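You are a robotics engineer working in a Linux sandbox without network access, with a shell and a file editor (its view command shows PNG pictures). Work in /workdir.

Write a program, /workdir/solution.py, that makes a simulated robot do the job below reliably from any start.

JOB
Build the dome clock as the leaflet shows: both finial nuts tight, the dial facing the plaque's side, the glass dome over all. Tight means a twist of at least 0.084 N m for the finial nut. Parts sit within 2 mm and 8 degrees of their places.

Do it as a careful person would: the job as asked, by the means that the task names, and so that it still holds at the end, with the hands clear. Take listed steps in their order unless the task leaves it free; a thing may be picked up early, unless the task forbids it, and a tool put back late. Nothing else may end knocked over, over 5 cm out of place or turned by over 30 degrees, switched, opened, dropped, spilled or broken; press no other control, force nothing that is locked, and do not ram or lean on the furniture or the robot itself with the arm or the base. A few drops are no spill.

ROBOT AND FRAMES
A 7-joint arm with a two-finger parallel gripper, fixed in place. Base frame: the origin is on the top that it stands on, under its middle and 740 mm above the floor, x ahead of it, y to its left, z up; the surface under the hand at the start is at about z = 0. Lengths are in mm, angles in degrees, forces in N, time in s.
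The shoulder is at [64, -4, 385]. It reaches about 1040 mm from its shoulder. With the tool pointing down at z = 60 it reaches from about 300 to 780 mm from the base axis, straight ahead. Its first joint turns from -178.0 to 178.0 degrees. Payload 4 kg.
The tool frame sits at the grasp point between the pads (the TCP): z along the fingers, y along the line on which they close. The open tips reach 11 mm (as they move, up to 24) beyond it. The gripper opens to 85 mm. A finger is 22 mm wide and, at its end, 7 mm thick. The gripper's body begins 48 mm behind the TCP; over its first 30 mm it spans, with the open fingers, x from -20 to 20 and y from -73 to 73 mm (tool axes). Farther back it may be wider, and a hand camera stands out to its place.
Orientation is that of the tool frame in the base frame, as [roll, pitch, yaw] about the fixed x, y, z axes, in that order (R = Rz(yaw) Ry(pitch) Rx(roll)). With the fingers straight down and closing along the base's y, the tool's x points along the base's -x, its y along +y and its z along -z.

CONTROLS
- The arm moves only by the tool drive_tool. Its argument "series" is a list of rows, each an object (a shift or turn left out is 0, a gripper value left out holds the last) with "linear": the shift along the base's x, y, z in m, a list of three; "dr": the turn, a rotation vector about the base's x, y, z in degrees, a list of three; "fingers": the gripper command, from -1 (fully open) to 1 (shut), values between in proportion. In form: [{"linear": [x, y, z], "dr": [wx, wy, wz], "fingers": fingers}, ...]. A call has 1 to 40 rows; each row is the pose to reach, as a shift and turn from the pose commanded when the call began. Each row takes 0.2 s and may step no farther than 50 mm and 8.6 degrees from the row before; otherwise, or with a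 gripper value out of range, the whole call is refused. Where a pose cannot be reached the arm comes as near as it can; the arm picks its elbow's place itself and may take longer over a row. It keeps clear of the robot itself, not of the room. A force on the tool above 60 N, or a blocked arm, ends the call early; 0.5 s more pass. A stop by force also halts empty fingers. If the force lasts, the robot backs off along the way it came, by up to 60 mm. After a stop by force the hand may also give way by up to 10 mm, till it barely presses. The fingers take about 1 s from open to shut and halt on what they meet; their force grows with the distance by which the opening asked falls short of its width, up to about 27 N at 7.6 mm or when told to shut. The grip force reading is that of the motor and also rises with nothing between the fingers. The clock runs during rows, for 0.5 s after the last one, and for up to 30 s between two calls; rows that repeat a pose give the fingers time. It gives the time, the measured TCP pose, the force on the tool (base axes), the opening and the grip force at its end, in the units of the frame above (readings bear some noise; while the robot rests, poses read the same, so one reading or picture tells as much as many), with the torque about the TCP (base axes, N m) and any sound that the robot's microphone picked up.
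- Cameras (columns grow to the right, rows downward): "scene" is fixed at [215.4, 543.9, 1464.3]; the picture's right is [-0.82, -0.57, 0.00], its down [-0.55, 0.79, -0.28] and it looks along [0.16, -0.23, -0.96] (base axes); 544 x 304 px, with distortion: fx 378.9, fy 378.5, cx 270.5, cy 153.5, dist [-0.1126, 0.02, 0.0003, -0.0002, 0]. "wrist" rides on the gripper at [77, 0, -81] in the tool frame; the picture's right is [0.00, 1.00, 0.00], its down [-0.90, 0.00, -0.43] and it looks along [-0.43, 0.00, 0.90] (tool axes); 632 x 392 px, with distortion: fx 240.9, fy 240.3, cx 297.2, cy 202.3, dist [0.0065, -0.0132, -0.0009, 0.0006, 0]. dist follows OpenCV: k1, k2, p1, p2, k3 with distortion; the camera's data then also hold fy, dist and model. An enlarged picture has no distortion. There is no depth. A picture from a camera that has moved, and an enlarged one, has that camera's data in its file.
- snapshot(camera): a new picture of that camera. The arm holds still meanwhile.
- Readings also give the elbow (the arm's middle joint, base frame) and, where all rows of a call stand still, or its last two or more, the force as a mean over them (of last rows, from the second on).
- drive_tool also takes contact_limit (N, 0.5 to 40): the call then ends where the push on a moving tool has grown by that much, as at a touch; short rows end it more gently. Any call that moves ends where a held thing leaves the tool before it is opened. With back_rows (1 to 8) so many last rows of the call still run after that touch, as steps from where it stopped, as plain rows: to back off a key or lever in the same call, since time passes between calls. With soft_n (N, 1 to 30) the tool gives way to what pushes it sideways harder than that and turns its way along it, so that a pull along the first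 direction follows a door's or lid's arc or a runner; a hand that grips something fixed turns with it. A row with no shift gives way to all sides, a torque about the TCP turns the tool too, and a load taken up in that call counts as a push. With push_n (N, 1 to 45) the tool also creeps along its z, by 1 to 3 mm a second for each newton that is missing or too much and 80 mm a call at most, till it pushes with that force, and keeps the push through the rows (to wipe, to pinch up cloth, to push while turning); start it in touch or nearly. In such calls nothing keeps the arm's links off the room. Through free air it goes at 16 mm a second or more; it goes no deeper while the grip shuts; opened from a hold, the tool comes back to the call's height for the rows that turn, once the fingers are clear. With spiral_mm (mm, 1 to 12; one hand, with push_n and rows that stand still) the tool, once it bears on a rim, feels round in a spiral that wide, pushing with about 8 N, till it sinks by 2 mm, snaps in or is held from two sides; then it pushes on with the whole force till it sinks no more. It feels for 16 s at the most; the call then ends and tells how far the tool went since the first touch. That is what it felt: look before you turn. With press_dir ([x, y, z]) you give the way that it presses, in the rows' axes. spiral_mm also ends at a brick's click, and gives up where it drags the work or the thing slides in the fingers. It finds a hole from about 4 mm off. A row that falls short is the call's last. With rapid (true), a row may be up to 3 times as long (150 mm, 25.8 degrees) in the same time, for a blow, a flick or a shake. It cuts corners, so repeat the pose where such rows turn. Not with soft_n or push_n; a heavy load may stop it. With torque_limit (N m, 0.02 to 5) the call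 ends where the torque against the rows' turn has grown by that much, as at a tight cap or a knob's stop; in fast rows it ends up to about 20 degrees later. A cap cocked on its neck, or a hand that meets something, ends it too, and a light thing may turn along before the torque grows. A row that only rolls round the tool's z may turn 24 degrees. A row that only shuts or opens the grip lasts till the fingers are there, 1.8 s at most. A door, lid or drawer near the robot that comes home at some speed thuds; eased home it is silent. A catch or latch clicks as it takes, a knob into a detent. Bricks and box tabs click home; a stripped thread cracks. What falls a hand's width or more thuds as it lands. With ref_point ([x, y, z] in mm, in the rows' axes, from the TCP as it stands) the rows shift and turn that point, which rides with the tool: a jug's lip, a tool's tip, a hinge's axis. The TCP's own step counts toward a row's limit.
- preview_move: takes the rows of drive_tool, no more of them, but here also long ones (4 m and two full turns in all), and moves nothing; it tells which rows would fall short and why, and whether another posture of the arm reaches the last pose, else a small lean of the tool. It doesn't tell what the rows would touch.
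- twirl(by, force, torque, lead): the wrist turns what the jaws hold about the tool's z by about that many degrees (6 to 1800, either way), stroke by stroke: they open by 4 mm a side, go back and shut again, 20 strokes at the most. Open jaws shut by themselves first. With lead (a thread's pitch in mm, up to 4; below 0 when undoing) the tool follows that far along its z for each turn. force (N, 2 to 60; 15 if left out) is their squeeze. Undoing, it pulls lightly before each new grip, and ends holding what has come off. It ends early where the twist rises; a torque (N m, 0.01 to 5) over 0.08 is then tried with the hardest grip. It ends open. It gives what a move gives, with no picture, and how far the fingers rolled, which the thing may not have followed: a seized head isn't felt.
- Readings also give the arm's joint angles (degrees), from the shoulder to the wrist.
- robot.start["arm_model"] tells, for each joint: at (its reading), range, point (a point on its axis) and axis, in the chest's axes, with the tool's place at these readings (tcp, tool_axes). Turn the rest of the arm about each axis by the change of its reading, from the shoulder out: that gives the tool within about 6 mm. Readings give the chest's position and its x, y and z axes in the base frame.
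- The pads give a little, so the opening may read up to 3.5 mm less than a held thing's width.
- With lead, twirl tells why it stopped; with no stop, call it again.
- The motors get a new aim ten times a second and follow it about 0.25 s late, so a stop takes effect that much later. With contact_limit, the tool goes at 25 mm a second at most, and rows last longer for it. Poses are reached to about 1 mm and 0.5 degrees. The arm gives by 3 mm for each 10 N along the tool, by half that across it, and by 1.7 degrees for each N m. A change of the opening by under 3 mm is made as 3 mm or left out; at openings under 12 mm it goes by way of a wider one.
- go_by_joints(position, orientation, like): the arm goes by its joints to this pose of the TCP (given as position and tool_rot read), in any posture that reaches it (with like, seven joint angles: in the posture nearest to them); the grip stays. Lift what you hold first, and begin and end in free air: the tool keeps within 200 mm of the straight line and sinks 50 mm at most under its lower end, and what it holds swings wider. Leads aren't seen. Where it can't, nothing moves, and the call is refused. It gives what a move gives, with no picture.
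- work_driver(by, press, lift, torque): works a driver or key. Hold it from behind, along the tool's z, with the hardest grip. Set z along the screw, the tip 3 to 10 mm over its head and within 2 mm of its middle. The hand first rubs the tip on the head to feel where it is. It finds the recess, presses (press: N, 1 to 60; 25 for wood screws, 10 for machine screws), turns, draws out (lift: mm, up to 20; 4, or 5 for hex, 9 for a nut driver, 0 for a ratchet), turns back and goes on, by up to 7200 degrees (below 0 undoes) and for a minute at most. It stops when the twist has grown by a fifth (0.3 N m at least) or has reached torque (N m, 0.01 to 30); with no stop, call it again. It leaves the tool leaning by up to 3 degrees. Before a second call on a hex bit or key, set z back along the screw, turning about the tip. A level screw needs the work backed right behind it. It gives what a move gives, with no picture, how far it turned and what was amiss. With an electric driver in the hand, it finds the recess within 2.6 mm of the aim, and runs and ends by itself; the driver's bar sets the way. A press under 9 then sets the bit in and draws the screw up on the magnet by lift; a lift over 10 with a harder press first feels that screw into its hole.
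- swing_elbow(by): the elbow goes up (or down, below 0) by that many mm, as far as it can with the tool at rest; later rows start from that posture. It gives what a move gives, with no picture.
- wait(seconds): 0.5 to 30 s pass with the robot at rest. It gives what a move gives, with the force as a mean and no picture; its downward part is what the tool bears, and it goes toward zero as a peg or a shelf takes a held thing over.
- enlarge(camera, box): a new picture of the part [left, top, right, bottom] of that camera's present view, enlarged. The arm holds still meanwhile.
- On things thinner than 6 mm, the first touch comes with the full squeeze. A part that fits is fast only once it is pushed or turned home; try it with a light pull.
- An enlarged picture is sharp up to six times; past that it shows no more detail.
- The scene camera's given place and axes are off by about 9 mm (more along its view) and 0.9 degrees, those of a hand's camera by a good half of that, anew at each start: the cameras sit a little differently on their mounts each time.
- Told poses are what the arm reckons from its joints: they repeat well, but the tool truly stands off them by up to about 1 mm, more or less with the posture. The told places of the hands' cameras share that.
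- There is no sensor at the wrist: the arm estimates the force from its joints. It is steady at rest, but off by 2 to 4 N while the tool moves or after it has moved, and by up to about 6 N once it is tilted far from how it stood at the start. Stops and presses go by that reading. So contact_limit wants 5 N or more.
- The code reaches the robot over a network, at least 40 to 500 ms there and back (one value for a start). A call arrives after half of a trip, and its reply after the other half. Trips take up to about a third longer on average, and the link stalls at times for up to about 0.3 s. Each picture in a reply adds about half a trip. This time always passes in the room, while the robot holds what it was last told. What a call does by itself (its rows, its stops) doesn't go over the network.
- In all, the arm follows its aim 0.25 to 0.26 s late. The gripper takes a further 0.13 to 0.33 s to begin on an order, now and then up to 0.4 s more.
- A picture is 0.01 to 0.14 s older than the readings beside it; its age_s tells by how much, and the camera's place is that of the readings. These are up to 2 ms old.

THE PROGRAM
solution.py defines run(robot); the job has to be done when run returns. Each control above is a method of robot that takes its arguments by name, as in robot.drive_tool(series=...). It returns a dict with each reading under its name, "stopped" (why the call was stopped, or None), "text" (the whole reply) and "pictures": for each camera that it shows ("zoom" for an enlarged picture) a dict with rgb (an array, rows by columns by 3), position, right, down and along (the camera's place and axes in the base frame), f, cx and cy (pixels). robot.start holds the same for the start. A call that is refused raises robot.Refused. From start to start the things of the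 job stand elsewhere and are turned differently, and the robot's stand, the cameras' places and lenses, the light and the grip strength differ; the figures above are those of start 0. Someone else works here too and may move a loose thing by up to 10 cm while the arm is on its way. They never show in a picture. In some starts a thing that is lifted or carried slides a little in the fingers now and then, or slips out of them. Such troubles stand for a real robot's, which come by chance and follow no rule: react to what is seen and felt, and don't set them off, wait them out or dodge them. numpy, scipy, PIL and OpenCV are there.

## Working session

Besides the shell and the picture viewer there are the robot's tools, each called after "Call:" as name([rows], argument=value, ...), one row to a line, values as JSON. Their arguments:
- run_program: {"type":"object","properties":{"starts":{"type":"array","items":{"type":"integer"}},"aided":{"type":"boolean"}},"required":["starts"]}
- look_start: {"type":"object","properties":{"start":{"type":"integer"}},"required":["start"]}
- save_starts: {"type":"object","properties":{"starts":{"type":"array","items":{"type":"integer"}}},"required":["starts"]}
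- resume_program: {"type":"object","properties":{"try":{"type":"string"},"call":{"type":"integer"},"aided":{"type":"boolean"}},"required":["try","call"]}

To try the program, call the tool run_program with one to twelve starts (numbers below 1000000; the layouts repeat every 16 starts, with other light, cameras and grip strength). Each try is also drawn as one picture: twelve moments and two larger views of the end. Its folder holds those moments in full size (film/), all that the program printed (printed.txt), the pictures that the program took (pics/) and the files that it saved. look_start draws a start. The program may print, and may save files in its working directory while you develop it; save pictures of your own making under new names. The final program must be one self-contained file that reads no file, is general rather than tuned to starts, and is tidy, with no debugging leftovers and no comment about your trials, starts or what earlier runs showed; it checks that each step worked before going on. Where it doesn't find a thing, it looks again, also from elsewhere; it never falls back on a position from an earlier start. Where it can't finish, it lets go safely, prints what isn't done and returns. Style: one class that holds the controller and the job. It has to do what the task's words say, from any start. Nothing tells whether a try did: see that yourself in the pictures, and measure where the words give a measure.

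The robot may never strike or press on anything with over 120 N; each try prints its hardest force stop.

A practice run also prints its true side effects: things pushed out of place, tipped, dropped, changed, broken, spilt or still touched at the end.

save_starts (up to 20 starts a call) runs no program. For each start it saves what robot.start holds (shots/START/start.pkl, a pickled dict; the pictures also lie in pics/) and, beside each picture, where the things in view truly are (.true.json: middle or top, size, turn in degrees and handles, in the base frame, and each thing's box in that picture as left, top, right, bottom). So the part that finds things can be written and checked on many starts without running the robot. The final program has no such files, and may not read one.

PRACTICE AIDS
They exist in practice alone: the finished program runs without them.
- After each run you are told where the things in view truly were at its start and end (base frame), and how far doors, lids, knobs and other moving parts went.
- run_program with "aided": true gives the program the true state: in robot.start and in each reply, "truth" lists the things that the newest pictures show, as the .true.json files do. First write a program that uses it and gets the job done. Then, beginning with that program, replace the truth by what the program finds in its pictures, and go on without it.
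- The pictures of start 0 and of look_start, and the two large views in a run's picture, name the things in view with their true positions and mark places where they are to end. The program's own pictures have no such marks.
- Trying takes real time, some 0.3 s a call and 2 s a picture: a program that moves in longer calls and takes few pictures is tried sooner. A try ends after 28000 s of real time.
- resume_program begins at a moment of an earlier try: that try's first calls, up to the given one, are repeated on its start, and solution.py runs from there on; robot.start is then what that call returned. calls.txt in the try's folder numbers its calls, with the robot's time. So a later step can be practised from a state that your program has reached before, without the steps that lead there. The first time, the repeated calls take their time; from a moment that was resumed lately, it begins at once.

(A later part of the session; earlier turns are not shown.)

```bash
cd /workdir && cat dev/p7.py
```

```text
    # ------------------------------------------------------------------------------- building

    def sight_base(self):
        """Measures where the base stands."""
        base = self.the(BASE)
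        if not self.refit(base, [self.close_up(carry(base.pose, 40 * Z), 75)], 2.5, (2, 2, 0.7, 0.15, 0.15, 2)):
            self.find_clock()
            raise Trouble("the base is not where it was")

    def over_seat(self, seat, height):
        """The tool's pose that puts the held part at a height over its seat."""
        kind = self.held.kind
        return shift(Z * height) @ kind.nearest(self.goal(kind, seat), self.tool @ self.grip.hold) @ inverse(self.grip.hold)

    def engage(self, seat, above, below):
        """Lines the held part up by sight just above some height over its seat, and lowers it gently to another."""
        host = self.the(self.held.kind.host)
        for nudge in (0, 0, 0.8, -0.8):
            for height in (above + 4, above + 1.8):
                view = self.sight_held()
                self.sight_base()
                self.refit(host, [view], 1.0, (0.5, 0.5, 0.4, 0.1, 0.1, 10 if host.kind is CARRIER else 0.5))
                self.check(self.glide(self.over_seat(seat, height), 2))
            aside = shift(nudge * unit(self.tool[:3, 0] * [1, 1, 0]))
            if not self.glide(aside @ self.over_seat(seat, below), 0.7, contact_limit=6):
                return
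            self.check(self.glide(self.over_seat(seat, above + 7), 3))
        raise Trouble(f"the {self.held.kind.name} does not go on")

    def insert(self, seat):
        """Puts the held part on its seat. A nut stays in the fingers, on the end of its rod."""
        kind = self.held.kind
        way = self.placing(kind, self.grip, seat, self.obstacles())
        if way.cost == np.inf:
            raise Trouble(f"the {kind.name} cannot be put in place as it is held")
        above = shift(Z * (kind.entry + 9 - way.drop)) @ way.tool
        sunk = -lowest(BASE.shape, OVER) - lowest(kind.shape, above @ self.grip.hold)
        if sunk > 0 and self.reach(shift(Z * (sunk + 15)) @ above):
            self.sight_base()
        self.travel(above)
        self.engage(seat, kind.entry, max(kind.entry - 4, way.drop))
        if kind is DOME:
            self.check(self.lower(self.over_seat(seat, DOME_ENTRY + 9), 4))
            self.engage(seat, DOME_ENTRY, DOME_ENTRY - 4)
        if kind is not NUT:
            if kind.entry - 4 > way.drop + 0.9:
                self.lower(self.over_seat(seat, way.drop), 3 if kind.entry > 20 else 1)
            self.let_go(way.gap)

    def sits(self, thing, seat):
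        """Whether a part is known to be on a seat."""
        goal = thing.kind.nearest(self.goal(thing.kind, seat), thing.pose)
        off = carry(thing.pose, thing.kind.shape.middle) - carry(goal, thing.kind.shape.middle)
        return np.linalg.norm(off) < 1.8 and np.linalg.norm(twist(goal, thing.pose)) < 6

    def confirm(self, thing, seat):
        """Looks whether a part is on its seat, from several sides if there is doubt, and notes where it is."""
        kind = thing.kind
        goal = kind.nearest(self.goal(kind, seat), thing.pose)
        middle, size = carry(goal, kind.shape.middle), kind.shape.radius + 10
        views = [self.close_up(middle, size)]
        for reach, slack in ((1.5, (0.5, 0.5, 3, 2, 2, 5)), (4, (3, 3, 8, 10, 10, 10))):
            thing.pose = goal
            seen = self.refit(thing, views, reach, slack)
            if seen and self.sits(thing, seat):
                thing.seat = inverse(self.goal(kind, np.eye(4))) @ goal
                return
            if len(views) == 1:
                views += self.look(middle, size, 3, 55, 140 + size, but=[thing], seen=views)
        if not seen:
            self.lose(thing)
        raise Trouble(f"the {kind.name} is not on its seat")

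    def tighten(self, nut, seat):
        """Screws a nut down until it no longer yields to the tightening torque."""
        if not self.held:
            self.grasp(nut, self.choose_grip(nut, lambda grip: 0 if coaxial(grip) else np.inf, lambda grip, cloud: 0))
        hold, self.held, self.grip = self.grip.hold, None, None
        for _ in range(10):
            reply = self.robot.twirl(by=1200, force=20, torque=TORQUE, lead=PITCH)
            stopped, rolled, goal = self.read(reply), reply["fingers rolled"], self.goal(NUT, seat)
            nut.pose = shift(Z * max(nut.pose[2, 3] - goal[2, 3] - PITCH * rolled / 360, 0)) @ goal
            if self.gap <= EMPTY or not self.refit(nut, [self.close_up(carry(nut.pose, 8 * Z), 22)], 4, (0.3, 0.3, 5, 1, 1, 0)):
                self.lose(nut)
                raise Trouble("the finial nut is not on its rod")
            if "torque asked" in (stopped or "") and rolled < 20:
                return self.let_go(self.gap)
            self.lower(shift(Z) @ NUT.nearest(nut.pose, self.tool @ hold) @ inverse(hold), 2)
        raise Trouble("the finial nut does not get tight")

    def square_carrier(self):
        """Turns the carrier back to its place, since it turns freely as the balls go on."""
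        base, carrier = self.the(BASE), self.the(CARRIER)
        for _ in range(4):
            views = self.look(carry(base.pose, 35 * Z), 70, 2, 20, 230, but=self.clock())
            if not (self.refit(base, views, 2.5, (2, 2, 0.7, 0.15, 0.15, 2))
                    and self.refit(carrier, views, 2.5, (0.5, 0.5, 0.5, 0.5, 0.5, 15))):
                self.find_clock()
                raise Trouble("the pendulum carrier is not seen in its cup")
            if abs(wrap(bearing((inverse(base.pose) @ carrier.pose)[:3, 0]), 90)) < 1.5:
                return
            way = self.choose_grip(carrier, lambda grip: abs(grip.pitch), lambda grip, cloud: 0)
            self.grasp(carrier, way)
            axis, before = shift(carrier.pose[:3, 3]), carrier.pose
            error = wrap(bearing((inverse(base.pose) @ carrier.pose)[:3, 0]), 90)
            self.glide(axis @ turn(Z, -error) @ inverse(axis) @ self.aim)
            after, carrier.pose = carrier.pose, before
            self.note(carrier, after)
            self.let_go(way.gap)

    def assemble(self, kind, seat):
        """Takes a step of the leaflet and checks it. After a mishap the part may be on its seat, or its rod, already."""
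        if kind in (PLINTH, PLATFORM) and not any(thing.kind is kind for thing in self.clock()):
            self.square_carrier()
        seats = [shift(Z * height) @ seat for height in np.arange(kind.entry if kind is NUT else 1)]
        for thing in self.things:
            if thing.kind is kind and thing.seat is None and any(self.sits(thing, place) for place in seats):
                break
        else:
            thing = self.fetch(kind, seat)
            self.insert(seat)
        if kind is NUT:
            self.tighten(thing, seat)
        self.confirm(thing, seat)

    def recover(self):
        """Gets the hand clear and empty after a mishap, and finds what was lost in it."""
        self.floor = 0.0
        self.withdraw()
        if self.held:
            self.set_down()
        if self.lost:
            self.search()

    def retire(self):
        """Leaves the hand empty and well clear of everything."""
        self.recover()
        self.glide(shift(Z * 60) @ self.aim)

    def attempt(self, step, *arguments):
        """Tries a step several times, and tells whether it has worked."""
        for failures in range(8):
            try:
                if failures:
                    self.recover()
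                step(*arguments)
                return True
            except (Trouble, self.robot.Refused) as trouble:
                print(f"A mishap: {trouble}.")
        return False

    def build(self):
        """Takes the steps of the leaflet in turn, and tells which of them are left undone."""
        steps = list(STEPS)
        if self.attempt(self.take_stock):
            while steps and self.attempt(self.assemble, *steps[0]):
                steps.pop(0)
        self.attempt(self.retire)
        print("Not fitted: " + ", ".join(kind.name for kind, _ in steps) + "." if steps else "The clock is built.")
```

```bash
cd /workdir && ls runs | tail -12 && dev/lg 026_start97 1270 1470 '' 190
```

```text
025_start91
025_start92
025_start93
025_start94
026_start100
026_start101
026_start105
026_start107
026_start108
026_start110
026_start97
026_start98
[1270] fit settle finial nut [1270] d [-0.09 0.01 -0.07] w [ 0.01 -0.23 0.02] share 0.67 len 61
[1270] == set_down cpu 389
[1271] . drive 5 [441 166 101] [-179 4 138] F [0 1 1] g 13 q [26 42 -1 114 12 23 101]
[1272] . go_by 0 [443 176 71] [-178 15 86] F [1 -0 3] g 13 q [33 51 0 101 18 40 38]
[1273] . go_by 0 [454 181 56] [155 18 29] F [0 1 2] g 13 q [40 60 1 88 25 56 -25]
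[1274] . go_by 0 [469 193 59] [136 -17 -15] F [1 -1 4] g 13 q [47 70 2 75 32 73 -88]
[1275] . go_by 0 [477 217 75] [179 -62 -79] F [-0 1 3] g 13 q [54 79 3 62 38 90 -151]
[1276] . drive 4 [476 217 39] [179 -62 -79] F [0 1 2] g 13 q [54 83 3 59 38 89 -152]
[1277] . drive 10 L7} [477 217 24] [179 -62 -79] F [1 1 2] g 13 q [54 85 3 57 38 88 -152]
[1278] NEWPOS finial nut [479. 207. 13.] tilt 0 nearest old 55 tool [477. 218. 24.]
[1278] . drive 1 [477 217 24] [179 -62 -79] F [1 1 2] g 27 q [54 85 3 57 38 88 -152]
[1279] . drive 8 [477 217 49] [179 -62 -79] F [0 -1 2] g 27 q [54 82 4 60 38 89 -151]
[1280] . drive 3 [477 217 64] [179 -62 -79] F [1 -0 2] g 27 q [54 80 3 61 38 90 -151]
[1281] . drive 1 [477 217 64] [179 -62 -79] F [-0 -0 1] g 85 q [54 80 3 61 38 90 -151]
[1282] . go_by 0 [447 167 105] [-179 0 -134] F [1 -0 1] g 85 q [24 42 1 112 -2 26 -156]
[1283] . drive 3 [447 167 105] [-179 -0 -134] F [1 -0 0] g 85 q [24 42 1 112 -2 26 -156]
[1285] . go_by 0 [487 179 105] [179 -0 -75] F [1 -1 2] g 85 q [24 45 1 103 -2 32 -96]
[1286] . go_by 0 [524 188 105] [179 0 -15] F [0 0 3] g 85 q [22 48 0 95 0 37 -37]
[1287] . drive 3 [523 188 105] [179 0 -15] F [0 0 3] g 85 q [22 48 0 95 0 37 -37]
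[1289] . go_by 0 [510 225 100] [177 4 30] F [1 -0 2] g 85 q [28 51 0 90 4 43 -1]
[1290] . go_by 0 [496 259 96] [180 10 74] F [2 -1 -0] g 85 q [34 53 -1 85 9 50 34]
[1291] . drive 3 [496 259 96] [180 10 74] F [2 -1 -0] g 85 q [34 53 -1 85 9 50 34]
[1292] recognise [1284 1288 1292] finial nut [478.58 206.38 13.03] tilt 0 share 0.55
[1292] == pick finial nut [478.58 206.44 0.38] tilt 0 c5 pitch0 hold[-0. 0. 26.19] gap22 lean0/0 cpu 394
[1293] . drive 1 [496 259 96] [180 10 74] F [2 -1 -0] g 23 q [34 53 -1 85 9 50 34]
[1294] . go_by 0 [478 206 75] [-179 -0 104] F [2 0 3] g 23 q [25 49 -1 102 2 29 78]
[1295] . drive 3 [478 206 51] [-179 -0 104] F [1 0 1] g 23 q [25 52 -1 102 2 26 77]
[1296] . drive 3 [478 206 66] [180 -0 104] F [2 -0 2] g 23 q [25 50 -2 103 2 27 77]
[1297] . drive 4 [522 217 67] [180 -0 104] F [0 0 5] g 23 q [24 53 -2 93 2 34 78]
[1299] . drive 4 [478 206 67] [180 -0 104] F [1 0 3] g 23 q [24 50 -2 103 3 27 76]
[1300] . drive 3 [478 206 51] [180 -0 104] F [2 0 3] g 23 q [24 52 -2 102 3 26 76]
[1301] fit refit finial nut [1298 1301] d [ 0.52 0.31 -0.13] w [-0.01 -0. -0. ] share 0.57 len 68
[1302] . drive 5 L7} [479 206 42] [180 -0 104] F [-0 -0 4] g 23 q [25 53 -2 102 3 24 76]
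[1303] . drive 8 L7} [478 206 26] [180 -0 104] F [2 0 2] g 23 q [25 55 -2 102 3 23 76]
[1304] . drive 1 [479 206 26] [180 -0 104] F [2 0 2] g 13 q [25 55 -2 102 3 23 76]
[1305] . drive 8 [479 206 48] [180 -0 104] F [3 0 1] g 13 q [24 52 -2 102 4 25 76]
[1306] fit settle finial nut [1306] d [0.06 0.25 0.29] w [ 0.02 -0.89 -0. ] share 0.66 len 59
[1306] == insert finial nut cpu 395
[1307] . drive 7 [478 206 151] [180 -0 104] F [1 -1 2] g 0 q [24 40 -2 101 2 38 77] STOP row 7: the held thing left the tool
[1307] !! TROUBLE in insert the finial nut slipped out of the fingers
[1307] !! TROUBLE in assemble the finial nut slipped out of the fingers
[1307] == recover cpu 395
[1307] == search cpu 395
[1308] NEWPOS finial nut [554. 227. 7.] tilt 90 nearest old 77 tool [479. 207. 152.]
[1308] . drive 1 [478 206 151] [180 -0 104] F [1 -1 2] g 85 q [24 40 -2 101 2 38 77]
[1309] . go_by 0 [451 309 269] [-179 -10 105] F [1 -0 2] g 85 q [31 31 -2 92 -11 55 78]
[1310] . drive 3 [451 309 269] [-179 -10 105] F [1 -0 2] g 85 q [31 31 -2 92 -11 55 78]
[1312] . go_by 0 [511 287 269] [-179 -7 67] F [0 -0 2] g 85 q [28 33 -2 87 -5 53 40]
[1313] . go_by 0 [570 260 269] [180 -9 29] F [0 0 0] g 85 q [26 36 0 83 -1 51 4]
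[1314] . drive 3 [570 260 269] [180 -9 29] F [0 0 0] g 85 q [26 36 0 83 0 51 4]
[1316] . go_by 0 [570 154 270] [-180 -10 -30] F [2 0 0] g 85 q [22 33 0 88 10 53 -56]
[1317] . drive 3 [570 154 270] [-180 -10 -29] F [3 0 0] g 85 q [22 33 0 88 10 53 -56]
[1319] . go_by 0 [512 129 268] [179 -7 -67] F [1 -0 3] g 85 q [22 30 1 94 9 56 -93]
[1320] . go_by 0 [451 104 269] [-179 -9 -105] F [0 -1 1] g 85 q [21 26 0 101 10 59 -132]
[1321] . drive 3 [451 104 269] [-179 -9 -105] F [0 -1 1] g 85 q [21 26 0 101 10 59 -132]
[1323] . go_by 0 [545 183 105] [179 -0 -105] F [1 0 2] g 85 q [22 50 1 91 -1 40 -125]
[1324] . drive 3 [545 183 106] [180 -0 -105] F [1 0 2] g 85 q [22 49 1 91 -1 40 -125]
[1326] . go_by 0 [575 213 105] [179 0 -43] F [1 -0 0] g 85 q [23 53 1 82 -1 45 -65]
[1327] . go_by 0 [600 240 106] [-179 0 15] F [-0 0 2] g 85 q [23 56 -1 73 1 50 -9]
[1328] . drive 3 [601 239 106] [-179 0 15] F [0 0 2] g 85 q [23 56 -1 73 1 50 -9]
[1330] . go_by 0 [563 253 105] [179 0 75] F [1 -0 0] g 85 q [26 54 -2 81 2 46 47]
[1331] . go_by 0 [524 260 106] [179 0 135] F [2 -0 2] g 85 q [30 50 1 88 -1 41 107]
[1332] . drive 3 [524 260 106] [179 0 135] F [2 -0 2] g 85 q [30 50 1 88 -1 41 106]
[1333] recognise [1325 1329 1333] finial nut [553.95 226.68 7.34] tilt 90 share 0.53
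[1333] == assemble finial nut cpu 399
[1333] == pick finial nut [564.74 233.28 7.25] tilt 90 c97 pitch30 hold[-4.25 0. 25.45] gap22 lean60/-0 cpu 400
[1334] . drive 1 [524 260 106] [179 0 135] F [2 -0 2] g 22 q [30 50 1 88 -1 41 106]
[1335] . drive 4 [524 259 151] [179 0 135] F [1 -0 2] g 22 q [29 46 0 87 0 46 106]
[1336] . go_by 0 [578 234 73] [154 -14 87] F [0 0 1] g 22 q [25 52 2 113 8 -14 52]
[1337] . go_by 0 [547 223 150] [179 -59 31] F [0 2 1] g 22 q [17 57 -1 138 12 -74 5]
[1338] . drive 7 [548 223 49] [179 -59 31] F [1 0 2] g 22 q [17 75 -1 130 12 -84 7]
[1339] . drive 3 [547 223 64] [179 -59 31] F [1 2 0] g 22 q [17 73 -1 131 12 -83 7]
[1340] . drive 4 [571 184 64] [179 -59 31] F [0 0 1] g 22 q [12 72 4 129 20 -80 5]
[1342] . drive 4 [547 223 64] [179 -59 31] F [1 -1 1] g 22 q [17 73 -1 131 12 -83 6]
[1343] . drive 3 [547 223 48] [179 -59 31] F [0 0 1] g 22 q [17 76 -1 130 12 -84 7]
[1344] fit refit finial nut [1341 1344] d [-0 -0.66 0.26] w [ 0.51 -0.77 0. ] share 0.50 len 37
[1345] . drive 5 L7} [546 222 38] [-179 -60 31] F [0 1 3] g 22 q [17 78 0 129 13 -86 7]
[1346] . drive 7 L7} [547 221 24] [-179 -60 31] F [-0 0 3] g 22 q [17 80 0 127 13 -86 7]
[1347] . drive 1 [547 221 24] [179 -60 31] F [-0 2 3] g 13 q [17 80 0 127 12 -87 7]
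[1348] . drive 8 [547 221 45] [179 -60 31] F [2 0 1] g 13 q [17 77 -1 130 12 -86 7]
[1349] fit settle finial nut [1349] d [0 0.19 0.06] w [-0.01 -0.15 0.01] share 0.49 len 57
[1349] == set_down cpu 401
[1350] . drive 7 [546 222 151] [179 -60 31] F [2 -0 0] g 13 q [17 59 -1 138 12 -77 5]
[1351] . go_by 0 [546 217 45] [175 -23 38] F [1 -0 1] g 13 q [22 54 0 114 8 -12 7]
[1352] . go_by 0 [470 209 125] [-180 11 39] F [3 -0 1] g 13 q [28 48 -1 90 4 53 9]
[1353] . drive 6 [469 209 42] [-180 11 39] F [1 -0 2] g 13 q [28 58 -1 90 4 44 8]
[1354] . drive 10 L7} [470 209 27] [-180 11 39] F [0 0 2] g 13 q [28 59 -1 90 5 43 8]
[1355] NEWPOS finial nut [464. 205. 13.] tilt 0 nearest old 15 tool [470. 210. 28.]
[1355] . drive 1 [470 209 27] [-180 11 39] F [0 0 2] g 26 q [28 59 -1 90 5 43 8]
[1356] . drive 8 [470 209 53] [-180 11 39] F [2 -0 1] g 26 q [28 56 -1 90 5 45 8]
[1357] . drive 3 [470 209 67] [-180 11 39] F [0 0 2] g 26 q [28 55 -1 90 4 47 8]
[1358] . drive 1 [470 209 67] [-180 11 39] F [0 0 2] g 85 q [28 55 -1 90 4 47 8]
[1359] . go_by 0 [513 231 96] [180 10 29] F [0 0 3] g 85 q [27 55 0 81 1 54 2]
[1360] . drive 3 [513 231 96] [180 10 29] F [0 0 3] g 85 q [27 55 0 81 1 54 2]
[1362] . go_by 0 [475 239 99] [-176 3 76] F [0 0 3] g 85 q [30 49 0 94 0 42 46]
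[1363] . go_by 0 [437 239 106] [-179 0 119] F [0 1 1] g 85 q [31 44 -1 106 2 30 86]
[1364] . drive 3 [436 239 106] [-179 0 119] F [0 1 1] g 85 q [31 44 -1 106 2 30 86]
[1366] . go_by 0 [453 214 105] [-179 0 59] F [-0 1 1] g 85 q [28 44 -1 106 1 30 31]
[1367] . go_by 0 [469 188 105] [-179 0 0] F [2 0 1] g 85 q [24 44 0 106 -1 30 -24]
[1368] . go_by 0 [482 161 105] [-179 -0 -59] F [1 -1 3] g 85 q [21 44 1 106 -1 30 -79]
[1369] . drive 3 [482 161 105] [-179 -0 -60] F [1 -1 2] g 85 q [22 44 1 106 -2 30 -80]
[1370] recognise [1361 1365 1370] finial nut [463.82 204.11 12.75] tilt 0 share 0.57
[1370] == pick finial nut [463.82 204.11 0 ] tilt 0 c4 pitch0 hold[-0. 0. 26.19] gap22 lean-0/0 cpu 404
[1371] . drive 1 [482 161 105] [-179 -0 -60] F [2 -1 2] g 22 q [22 44 1 106 -2 30 -80]
[1372] . go_by 0 [463 203 74] [179 0 14] F [0 -0 2] g 22 q [27 48 0 106 1 26 -12]
[1373] . drive 3 [463 204 52] [179 0 14] F [2 1 1] g 22 q [27 51 0 105 0 24 -12]
[1374] . drive 3 [463 204 66] [179 0 14] F [3 0 2] g 22 q [27 49 0 106 0 25 -12]
[1375] . drive 4 [475 160 66] [179 0 14] F [2 -0 2] g 22 q [21 49 -1 107 2 24 -8]
[1377] . drive 4 [463 204 66] [179 0 14] F [1 1 2] g 22 q [26 49 0 106 0 25 -12]
[1378] . drive 3 [463 203 51] [180 0 14] F [1 0 2] g 22 q [26 51 0 106 0 23 -12]
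[1379] fit refit finial nut [1376 1379] d [-0.56 -0 -0.13] w [-0. 0.01 -0. ] share 0.62 len 74
[1380] . drive 5 L7} [463 203 41] [180 0 14] F [2 -0 2] g 22 q [27 52 0 105 0 22 -12]
[1381] . drive 8 L7} [463 204 25] [180 0 14] F [2 -0 2] g 22 q [27 54 0 105 0 20 -12]
[1382] . drive 1 [463 204 26] [180 0 14] F [2 -0 2] g 13 q [27 54 0 105 0 20 -12]
[1383] . drive 8 [462 203 48] [180 0 14] F [1 1 -0] g 13 q [27 51 0 106 0 23 -12]
[1384] fit settle finial nut [1384] d [0.02 0.07 0.12] w [ 0.05 -0.34 -0. ] share 0.65 len 59
[1384] == insert finial nut cpu 405
[1385] . drive 7 [463 203 151] [180 0 14] F [3 0 3] g 13 q [26 39 0 104 0 37 -12]
[1386] . go_by 0 [314 372 150] [179 -0 74] F [3 -1 0] g 13 q [55 39 -2 105 2 35 17]
[1387] . drive 3 [315 372 134] [179 -0 74] F [3 -1 1] g 13 q [55 40 -2 106 2 33 17]
[1388] fit settle finial nut [1388] d [ 0.03 -0.33 0.03] w [ 0.05 -0.06 -0. ] share 0.63 len 59
[1389] fit refit base [1389] d [ 0.62 -0.16 -0.11] w [-0.01 -0.01 -0.28] share 0.55 len 598
[1389] fit refit platform [1388] d [ 0.14 -0.08 0.04] w [0. 0.01 0.28] share 0.67 len 90
[1390] . drive 5 [315 372 129] [179 -0 74] F [3 0 1] g 13 q [54 41 -2 106 2 32 17]
[1391] fit settle finial nut [1391] d [ 0.12 -0.26 0.07] w [ 0.04 0 -0. ] share 0.62 len 57
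[1392] fit refit base [1392] d [ 0.16 -0.09 -0.12] w [-0.02 0. -0.07] share 0.57 len 611
[1392] fit refit platform [1391] d [-0.04 -0.04 0.03] w [0. 0.01 0.25] share 0.67 len 82
[1393] . drive 4 [316 373 126] [179 -0 74] F [0 1 2] g 13 q [55 42 -1 105 3 33 17]
[1394] . drive 11 L6} [316 372 123] [179 -0 74] F [-0 -1 6] g 13 q [55 42 -1 105 3 32 16]
[1394] == tighten cpu 406
[1395] NEWPOS finial nut [316. 373. 105.] tilt 0 nearest old 242 tool [316. 373. 123.]
[1395] . twirl 0 {'by': 1200 'force': 20 'torque': 0.13 'lead': 0.8} [316 372 118] [180 0 -155] F [1 -1 4] g 21 q [85 50 46 107 -51 45 -167]
[1396] fit refit finial nut [1396] d [-0.48 0.85 -2.14] w [0.06 0.35 0. ] share 0.57 len 71
[1397] . drive 3 L7} [316 373 120] [179 0 -155] F [2 -1 1] g 21 q [85 50 46 107 -50 46 -167]
[1398] . twirl 0 {'by': 1200 'force': 20 'torque': 0.13 'lead': 0.8} [317 373 118] [-179 0 -155] F [1 1 2] g 21 q [85 50 46 107 -50 45 -167]
[1399] fit refit finial nut [1399] d [-0.41 0.82 -0.07] w [0.08 0.26 0. ] share 0.56 len 69
[1400] . drive 3 L7} [317 373 117] [179 0 -155] F [2 1 1] g 21 q [84 50 46 106 -50 46 -167]
[1401] . twirl 0 {'by': 1200 'force': 20 'torque': 0.13 'lead': 0.8} [316 373 116] [-179 0 -71] F [2 -0 2] g 21 q [72 44 25 106 -30 35 -100] STOP the twist at the wrist rose to the torque as
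[1402] fit refit finial nut [1402] d [-0.97 -0.15 1.06] w [ 0 0.33 -0. ] share 0.54 len 65
[1403] . drive 3 L7} [316 372 117] [-179 0 -71] F [2 -0 2] g 21 q [72 44 25 106 -30 35 -100]
[1404] . twirl 0 {'by': 1200 'force': 20 'torque': 0.13 'lead': 0.8} [317 373 117] [179 0 -156] F [1 0 0] g 22 q [84 50 44 107 -50 44 -168]
[1405] fit refit finial nut [1405] d [-0.46 1.01 0.48] w [-0.05 0.19 0. ] share 0.56 len 68
[1406] . drive 3 L7} [317 373 116] [180 0 -156] F [1 0 0] g 22 q [84 50 46 106 -50 46 -168]
[1407] . twirl 0 {'by': 1200 'force': 20 'torque': 0.13 'lead': 0.8} [316 373 117] [179 0 -177] F [1 -0 1] g 22 q [96 66 72 107 -70 67 -175]
[1408] fit refit finial nut [1408] d [-0.02 0.87 -0.34] w [-0.24 0.01 -0. ] share 0.52 len 54
[1409] . drive 3 L7} [317 373 116] [179 0 -178] F [1 1 3] g 22 q [97 66 72 107 -70 66 -175]
[1410] . twirl 0 {'by': 1200 'force': 20 'torque': 0.13 'lead': 0.8} [315 373 115] [179 -0 22] F [3 0 2] g 21 q [69 44 20 106 -24 34 -12] STOP the twist at the wrist rose to the torque asked
[1411] fit refit finial nut [1411] d [-0.33 0.61 1.17] w [ 0.21 0.13 -0. ] share 0.57 len 71
[1412] . drive 4 L7} [316 373 118] [-179 -0 22] F [0 -0 2] g 21 q [69 44 20 106 -24 34 -12]
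[1413] . twirl 0 {'by': 1200 'force': 20 'torque': 0.13 'lead': 0.8} [316 373 118] [-179 0 -122] F [1 -0 2] g 21 q [87 52 51 106 -54 49 -131] STOP the twist at the wrist rose to the torque a
[1414] fit refit finial nut [1414] d [-1.24 0.95 -0.31] w [ 0.48 0.37 -0. ] share 0.54 len 67
[1415] . drive 3 L7} [316 373 117] [179 0 -122] F [2 0 2] g 21 q [87 52 50 107 -55 49 -130]
[1416] . twirl 0 {'by': 1200 'force': 20 'torque': 0.13 'lead': 0.8} [316 372 117] [179 0 -158] F [1 2 0] g 21 q [84 50 45 107 -51 45 -169]
[1417] fit refit finial nut [1417] d [-0.46 1.24 -0.04] w [0.34 0.04 0. ] share 0.53 len 55
[1418] . drive 3 L7} [316 373 116] [179 0 -158] F [1 -0 0] g 21 q [85 51 47 107 -53 46 -168]
[1419] . twirl 0 {'by': 1200 'force': 20 'torque': 0.13 'lead': 0.8} [316 373 117] [-179 0 -109] F [0 1 1] g 21 q [78 47 35 107 -41 39 -129]
[1420] fit refit finial nut [1420] d [-1.29 0.64 1.24] w [ 0.48 0.38 -0. ] share 0.55 len 70
[1421] . drive 3 L7} [316 373 118] [179 0 -109] F [0 1 2] g 21 q [78 47 35 106 -41 40 -129]
[1422] . twirl 0 {'by': 1200 'force': 20 'torque': 0.13 'lead': 0.8} [316 373 118] [179 0 -164] F [1 -0 1] g 21 q [84 50 45 107 -51 45 -175]
[1423] fit refit finial nut [1423] d [-0.36 1.37 0.02] w [0.18 0.13 0. ] share 0.54 len 54
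[1424] . drive 4 L7} [317 373 116] [179 0 -164] F [2 1 0] g 21 q [86 52 49 107 -53 47 -174]
[1424] !! TROUBLE in tighten the finial nut does not get tight
[1424] !! TROUBLE in assemble the finial nut does not get tight
[1424] == recover cpu 408
[1425] . drive 4 [317 373 161] [179 0 -164] F [2 0 2] g 21 q [92 51 60 106 -53 56 -173]
[1425] == assemble finial nut cpu 408
[1425] == tighten cpu 408
[1426] . drive 3 [317 373 175] [179 0 -164] F [0 0 2] g 21 q [94 51 64 105 -54 60 -172]
[1427] . go_by 0 [316 373 174] [-179 0 -90] F [1 0 1] g 21 q [56 36 2 104 -2 40 -144]
[1428] . drive 4 [316 374 140] [-179 0 -90] F [-0 -1 0] g 21 q [57 40 2 105 -2 35 -143]
[1429] . drive 3 [316 374 156] [-179 0 -90] F [1 -0 -1] g 21 q [57 38 2 104 -2 37 -143]
[1430] . drive 4 [271 374 155] [-179 0 -90] F [0 0 0] g 21 q [62 36 3 109 -3 34 -148]
[1432] . drive 4 [316 374 155] [-179 0 -90] F [1 0 0] g 21 q [57 38 2 104 -2 37 -144]
[1433] . drive 3 [315 374 140] [-179 0 -90] F [1 -0 2] g 21 q [57 40 2 105 -2 35 -143]
[1434] fit refit finial nut [1431 1434] d [-0.57 0.13 0.25] w [-0. 0. -0.] share 0.47 len 57
[1435] . drive 4 L7} [316 374 131] [-179 0 -90] F [1 2 1] g 21 q [57 41 2 105 -2 33 -143]
[1436] . drive 7 L7} [316 374 116] [-179 0 -90] F [3 0 1] g 21 q [57 43 2 106 -3 31 -143]
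[1437] . drive 1 [316 374 116] [-179 0 -90] F [4 -0 2] g 13 q [57 43 2 106 -3 31 -143]
[1438] . twirl 0 {'by': 1200 'force': 20 'torque': 0.13 'lead': 0.8} [316 374 116] [-179 0 -92] F [2 -1 1] g 21 q [60 43 6 106 -7 32 -141] STOP the twist at the wrist rose to the torque aske
[1439] fit refit finial nut [1439] d [-1.33 0.31 1.59] w [ 0.63 0.39 -0. ] share 0.54 len 66
[1440] . drive 4 L7} [316 373 118] [179 0 -92] F [1 0 1] g 21 q [58 42 5 106 -8 31 -140]
[1441] . twirl 0 {'by': 1200 'force': 20 'torque': 0.13 'lead': 0.8} [316 374 119] [-179 1 -77] F [2 0 3] g 22 q [73 44 27 107 -35 36 -101]
[1442] fit refit finial nut [1442] d [-0.79 -0.07 0.96] w [ 0.19 0.29 -0. ] share 0.47 len 58
[1443] . drive 3 L7} [316 373 119] [-180 0 -77] F [1 0 2] g 22 q [74 45 29 106 -34 38 -102]
[1444] . twirl 0 {'by': 1200 'force': 20 'torque': 0.13 'lead': 0.8} [317 373 120] [179 0 -169] F [0 0 1] g 21 q [89 54 54 107 -57 51 -175]
[1445] fit refit finial nut [1445] d [-0.21 1.53 -0 ] w [ 0.14 -0.13 -0. ] share 0.50 len 52
[1446] . drive 4 L7} [317 373 116] [179 0 -169] F [0 -0 0] g 21 q [90 56 57 107 -60 53 -173]
[1447] . twirl 0 {'by': 1200 'force': 20 'torque': 0.13 'lead': 0.8} [316 373 116] [-179 -0 -24] F [0 -1 2] g 21 q [68 44 18 106 -22 33 -61] STOP the twist at the wrist rose to the torque as
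[1448] fit refit finial nut [1448] d [0.01 0.45 1.76] w [0.22 0.37 0. ] share 0.53 len 66
[1449] . drive 4 L7} [316 373 118] [-179 -0 -24] F [2 0 1] g 21 q [68 43 18 106 -22 34 -60]
[1450] . twirl 0 {'by': 1200 'force': 20 'torque': 0.13 'lead': 0.8} [316 373 119] [179 0 -170] F [2 -1 1] g 21 q [91 56 58 107 -60 54 -175]
[1451] fit refit finial nut [1451] d [-0.15 0.84 -1.32] w [ 0.09 -0.02 0. ] share 0.21 len 21
[1451] !! TROUBLE in tighten the finial nut is not on its rod
[1451] !! TROUBLE in assemble the finial nut is not on its rod
[1451] == recover cpu 409
[1452] . drive 3 [316 374 134] [179 0 -170] F [0 0 2] g 21 q [92 55 61 106 -59 57 -175]
[1452] == search cpu 409
[1453] . drive 1 [316 374 134] [179 0 -170] F [0 0 2] g 85 q [92 55 61 106 -59 57 -175]
[1454] . go_by 0 [290 270 270] [179 -10 -104] F [1 0 1] g 85 q [53 22 1 107 4 60 -160]
[1455] . drive 3 [289 270 269] [179 -10 -104] F [1 0 1] g 85 q [53 23 1 107 4 60 -160]
[1457] . go_by 0 [391 297 269] [179 -9 -45] F [1 -0 0] g 85 q [48 27 -1 99 12 55 -101]
[1458] . drive 3 [391 297 270] [179 -9 -45] F [0 1 -0] g 85 q [48 27 -1 99 12 56 -101]
[1460] . go_by 0 [419 400 269] [179 -9 14] F [1 -0 1] g 85 q [51 33 0 89 8 51 -41]
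[1461] . drive 3 [419 399 270] [179 -9 14] F [1 -0 1] g 85 q [51 33 0 89 8 51 -41]
[1463] . go_by 0 [344 475 270] [180 -9 74] F [1 -1 0] g 85 q [56 34 -2 87 -2 50 18]
[1464] . drive 3 [344 475 270] [180 -9 74] F [1 -1 0] g 85 q [56 34 -2 87 -2 50 18]
[1465] == survey cpu 410
[1466] . drive 5 [344 475 326] [180 -9 74] F [2 0 1] g 85 q [56 30 -2 82 -2 59 18]
[1467] . go_by 0 [410 417 330] [-174 -3 9] F [-0 -1 2] g 85 q [47 31 -2 79 -1 64 -39]
[1468] . go_by 0 [464 350 334] [-176 1 -54] F [1 -0 3] g 85 q [40 31 0 77 -1 68 -95]
[1469] . go_by 0 [506 275 340] [-179 0 -120] F [1 -0 0] g 85 q [32 32 1 75 -1 72 -151]
[1470] . drive 3 [506 275 340] [-179 0 -120] F [1 -0 1] g 85 q [32 32 1 75 -1 72 -151]
```

```bash
cd /workdir && grep -A1 'twirl' runs/026_start97/log.txt | grep TEXT | sed -e 's/position.*//' | cut -c1-420 | head -18; for r in 101 105 98 107; do echo == $r; grep -A1 'twirl' runs/026_start$r/log.txt | grep TEXT | sed -e 's/position.*//' | cut -c1-330 | head -12; done
```

```text
[1395]    TEXT clock: 2658.4 | 
[1398]    TEXT clock: 2730.8 | 
[1401]    TEXT clock: 2771.6 | 
[1404]    TEXT clock: 2836.7 | 
[1407]    TEXT clock: 2900.6 | 
[1410]    TEXT clock: 2952.6 | 
[1413]    TEXT clock: 2981.8 | 
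[1416]    TEXT clock: 3042.9 | 
[1419]    TEXT clock: 3110.5 | 
[1422]    TEXT clock: 3171.1 | 
[1438]    TEXT clock: 3205.8 | 
[1441]    TEXT clock: 3268.2 | 
[1444]    TEXT clock: 3339.7 | 
[1447]    TEXT clock: 3399.1 | 
[1450]    TEXT clock: 3461.2 | 
== 101
[1185]    TEXT clock: 2503.7 | 
[1188]    TEXT clock: 2576.7 | 
[1191]    TEXT clock: 2617.0 | 
[1194]    TEXT clock: 2630.0 | 
[1261]    TEXT clock: 2819.9 | 
[1264]    TEXT clock: 2893.2 | 
[1267]    TEXT clock: 2933.8 | 
[1270]    TEXT clock: 2947.5 | 
== 105
[1108]    TEXT clock: 2543.2 | 
[1111]    TEXT clock: 2616.7 | 
[1114]    TEXT clock: 2670.1 | 
[1117]    TEXT clock: 2684.0 | 
[1186]    TEXT clock: 2886.9 | 
[1189]    TEXT clock: 2960.3 | 
[1192]    TEXT clock: 3000.9 | 
[1195]    TEXT clock: 3016.5 | 
[1198]    TEXT clock: 3030.8 | 
== 98
[1121]    TEXT clock: 2167.4 | 
[1477]    TEXT clock: 2823.5 | 
== 107
[1567]    TEXT clock: 3601.9 | 
```

```bash
cd /workdir && for r in 97 101 105 98 107; do echo == $r; grep -A1 'twirl' runs/026_start$r/log.txt | grep TEXT | sed -e 's/.*chest axes[^|]*|//' | cut -c1-420 | head -12; done; grep -A1 'twirl' runs/026_start97/log.txt | grep TEXT | head -3 | tail -1
```

```text
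== 97
 fingers rolled: 950.0 | strokes: 6
 fingers rolled: 900.0 | strokes: 6
 fingers rolled: 317.0 | strokes: 4 | stopped: the twist at the wrist rose to the torque asked for
 fingers rolled: 621.0 | strokes: 6
 fingers rolled: 361.0 | strokes: 8
 fingers rolled: 146.0 | strokes: 6 | stopped: the twist at the wrist rose to the torque asked for
 fingers rolled: 142.0 | strokes: 5 | stopped: the twist at the wrist rose to the torque asked for
 fingers rolled: 571.0 | strokes: 6
 fingers rolled: 484.0 | strokes: 7
 fingers rolled: 591.0 | strokes: 5
 fingers rolled: 56.0 | strokes: 2 | stopped: the twist at the wrist rose to the torque asked for
 fingers rolled: 310.0 | strokes: 8
== 101
 fingers rolled: 1020.0 | strokes: 6
 fingers rolled: 890.0 | strokes: 6
 fingers rolled: 273.0 | strokes: 4 | stopped: the twist at the wrist rose to the torque asked for
 fingers rolled: 2.0 | strokes: 2 | stopped: the twist at the wrist rose to the torque asked for
 fingers rolled: 1000.0 | strokes: 6
 fingers rolled: 900.0 | strokes: 6
 fingers rolled: 266.0 | strokes: 4 | stopped: the twist at the wrist rose to the torque asked for
 fingers rolled: 2.0 | strokes: 2 | stopped: the twist at the wrist rose to the torque asked for
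== 105
 fingers rolled: 810.0 | strokes: 6
 fingers rolled: 900.0 | strokes: 6
 fingers rolled: 425.0 | strokes: 5 | stopped: the twist at the wrist rose to the torque asked for
 fingers rolled: 1.0 | strokes: 2 | stopped: the twist at the wrist rose to the torque asked for
 fingers rolled: 980.0 | strokes: 6
 fingers rolled: 890.0 | strokes: 6
 fingers rolled: 271.0 | strokes: 4 | stopped: the twist at the wrist rose to the torque asked for
 fingers rolled: 23.0 | strokes: 2 | stopped: the twist at the wrist rose to the torque asked for
 fingers rolled: 2.0 | strokes: 2 | stopped: the twist at the wrist rose to the torque asked for
== 98
 fingers rolled: 850.0 | strokes: 6
 stops so far: 2, the hardest at 67 N | fingers rolled: 210.0 | strokes: 2 | stopped: the grip shut on nothing
== 107
 fingers rolled: 1010.0 | strokes: 6
[1401]    TEXT clock: 2771.6 | position: [316.5, 373.7, 116.7] | tool_rot: [-179.6, 0.3, -71.6] | contact_force: [2.9, -0.7, 2.5] | mean force: [2.91, -0.68, 2.51] | wrist_torque: [0.07, 0.51, -0.09] | finger_gap: 21.5 | gripper_force: 0.0 | joint angles: [71.7, 44.5, 24.6, 106.3, -30.3, 35.3, -99.9] | elbow: [159.0, 280.0, 683.0] | chest position: [-0.1, 0.0, 384.8] | chest axes: [[1.0, 0.0, 0.0], [0.0, 1.0, 0.0], [0.0, 0.0, 1.0]] | fingers rolled: 317.0 | strokes: 4 | stopped: the twist at the wrist rose to the torque asked for
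```

```bash
cd /workdir && ls runs/026_start97 runs/026_start97/film | grep -v state_ ; tail -25 runs/026_start97/printed.txt; grep END runs/026_start97/log.txt; tail -3 runs/026_start97/calls.txt; grep -n 'twirl' runs/026_start97/calls.txt | head -5
```

```text
runs/026_start97:
calls.txt
film
film.png
fits.pkl
log.txt
pics
printed.txt
solution.py

runs/026_start97/film:
00_0s.png
01_94s.png
02_203s.png
03_323s.png
04_620s.png
05_950s.png
06_1321s.png
07_1803s.png
08_2463s.png
09_2901s.png
10_3517s.png
11_3947s.png
A mishap: there is no clear way for the arm.
A mishap: there is no clear way for the arm.
A mishap: there is no clear way for the arm.
A mishap: the column plinth slipped out of the fingers.
A mishap: the finial nut slipped out of the fingers.
A mishap: the finial nut does not get tight.
A mishap: the finial nut is not on its rod.
A mishap: a move was stopped: it fell short.
A mishap: there is no clear way for the arm.
A mishap: there is no clear way for the arm.
A mishap: a move was stopped: it fell short.
A mishap: there is no clear way for the arm.
Not fitted: finial nut, finial nut, movement, crest, glass dome.
MB 841 calls 1742 cpu 453
[1742] END dome clock base [327.0, 357.0, 50.0] 106.0 0
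[1742] END guard cup [327.0, 357.0, 27.0] -54.0 0
[1742] END pendulum carrier [327.0, 357.0, 54.0] 16.0 0
[1742] END pendulum ball [338.0, 376.0, 44.0] -54.0 0
[1742] END pendulum ball [316.0, 338.0, 44.0] 116.0 0
[1742] END pendulum ball [346.0, 346.0, 44.0] -128.0 0
[1742] END pendulum ball [308.0, 367.0, 44.0] -172.0 0
[1742] END column plinth [337.0, 319.0, 25.0] -66.0 0
[1742] END fluted column [337.0, 319.0, 58.0] -135.0 0
[1742] END column plinth [316.0, 394.0, 25.0] 40.0 0
[1742] END fluted column [316.0, 394.0, 58.0] -108.0 0
[1742] END clock platform [326.0, 357.0, 92.0] -74.0 0
[1742] END dome clock movement [430.0, 52.0, 30.0] 134.0 68
[1742] END dial crest [159.0, 380.0, 13.0] -100.0 0
[1742] END glass dome [460.0, 201.0, 89.0] -111.0 0
[1742] END finial nut [316.0, 394.0, 102.0] 87.0 0
1740 3939.2 s enlarge
1741 3945.5 s drive_tool
1742 3947.2 s drive_tool
1395:1395 2658.4 s twirl
1398:1398 2730.8 s twirl
1401:1401 2771.6 s twirl
1404:1404 2836.7 s twirl
1407:1407 2900.6 s twirl
```

```bash
cd /workdir && grep -o 'wrist_torque: [^|]*' runs/026_start97/log.txt | head -30; echo; grep -A1 twirl runs/026_start101/log.txt | grep -o 'wrist_torque: [^|]*' ; dev/lg 026_start101 1180 1200 '' 190
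```

```text
wrist_torque: [0.14, 0.32, -0.12] 
wrist_torque: [0.29, 0.37, -0.11] 
wrist_torque: [0.21, 0.34, -0.1] 
wrist_torque: [-0.21, 0.29, 0.11] 
wrist_torque: [0.07, 0.51, -0.09] 
wrist_torque: [0.03, 0.33, 0.02] 
wrist_torque: [0.21, 0.27, 0.09] 
wrist_torque: [0.0, 0.47, 0.15] 
wrist_torque: [0.14, 0.32, -0.06] 
wrist_torque: [-0.32, 0.17, -0.04] 
wrist_torque: [-0.17, 0.27, -0.07] 
wrist_torque: [0.06, 0.16, -0.07] 
wrist_torque: [0.27, 0.45, -0.04] 
wrist_torque: [-0.06, 0.47, 0.1] 
wrist_torque: [-0.08, 0.3, -0.11] 
wrist_torque: [0.25, 0.23, -0.14] 
wrist_torque: [0.14, 0.44, 0.01] 

wrist_torque: [0.04, 0.01, 0.13] 
wrist_torque: [0.48, -0.02, 0.18] 
wrist_torque: [0.12, -0.16, 0.07] 
wrist_torque: [-0.21, -0.24, 0.09] 
wrist_torque: [0.09, -0.2, 0.11] 
wrist_torque: [0.03, -0.12, 0.12] 
wrist_torque: [-0.02, -0.03, 0.16] 
wrist_torque: [-0.02, -0.01, 0.11] 
[1180] . drive 5 [437 93 130] [-179 -0 89] F [0 0 3] g 13 q [14 37 0 117 -1 26 78]
[1181] fit settle finial nut [1181] d [ 0.18 -0.02 -0.01] w [ 0.02 -0.05 -0. ] share 0.75 len 69
[1182] fit refit base [1182] d [-0.12 -0.19 -0.05] w [0. 0.01 0.21] share 0.81 len 700
[1182] fit refit platform [1181] d [-0. 0.08 -0. ] w [-0. -0. -0] share 0.82 len 45
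[1183] . drive 4 [438 93 127] [-179 -0 89] F [2 0 3] g 13 q [14 37 0 117 -1 26 78]
[1184] . drive 11 L6} [438 93 124] [-179 -0 89] F [-0 -0 5] g 13 q [14 38 0 117 -1 25 78]
[1184] == tighten cpu 331
[1185] . twirl 0 {'by': 1200 'force': 20 'torque': 0.13 'lead': 0.8} [437 93 119] [179 -0 149] F [0 -0 3] g 21 q [49 49 54 119 -61 45 -166]
[1186] fit refit finial nut [1186] d [ 0.16 0.46 -2.82] w [-0.04 0.01 -0. ] share 0.67 len 84
[1187] . drive 3 L7} [438 93 119] [-179 -0 149] F [0 -1 1] g 21 q [49 50 54 118 -59 46 -168]
[1188] . twirl 0 {'by': 1200 'force': 20 'torque': 0.13 'lead': 0.8} [438 93 119] [-179 -1 158] F [0 -3 1] g 21 q [48 49 52 117 -57 46 -160]
[1189] fit refit finial nut [1189] d [ 0 0 -0.31] w [-0.02 -0.01 -0. ] share 0.65 len 65
[1190] . drive 3 L7} [438 94 117] [-179 -0 158] F [1 -3 1] g 21 q [48 49 52 118 -58 44 -160]
[1191] . twirl 0 {'by': 1200 'force': 20 'torque': 0.13 'lead': 0.8} [438 93 117] [179 0 -60] F [0 -0 1] g 21 q [26 40 17 117 -24 28 -52] STOP the twist at the wrist rose to the torque asked
[1192] fit refit finial nut [1192] d [-0.76 -0 1.13] w [0.48 0.28 0. ] share 0.68 len 84
[1193] . drive 3 L7} [438 93 119] [179 0 -60] F [0 0 1] g 21 q [26 39 17 118 -24 27 -52]
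[1194] . twirl 0 {'by': 1200 'force': 20 'torque': 0.13 'lead': 0.8} [437 93 119] [179 -0 -63] F [0 2 2] g 21 q [26 39 18 118 -25 27 -53] STOP the twist at the wrist rose to the torque asked
[1195] fit refit finial nut [1195] d [-0.69 -0.34 -0.21] w [-0.19 -0.13 -0. ] share 0.62 len 77
[1196] . drive 7 [437 93 144] [179 -0 -63] F [0 -0 1] g 21 q [28 36 20 117 -23 31 -55]
[1197] fit refit finial nut [1197] d [-0.77 -0.55 0.91] w [-0.56 -0.37 0. ] share 0.48 len 57
[1197] SEATED finial nut True [-0.86 -0.43 0 ] [-0.56 -0.37 0. ]
[1197] == assemble finial nut cpu 331
[1197] == pick finial nut [ 453 -152.19 7.84] tilt 90 c114 pitch30 hold[-4.25 0. 25.45] gap22 lean60/-0 cpu 333
[1198] . drive 3 [437 93 159] [179 -0 -63] F [-0 -1 2] g 21 q [29 34 21 117 -21 33 -56]
[1199] . drive 3 [438 93 176] [179 -0 -63] F [0 0 1] g 21 q [30 32 23 116 -20 36 -57]
[1200] . go_by 0 [536 58 107] [-160 -18 -71] F [0 0 1] g 21 q [26 44 12 123 -53 -12 -33]
```

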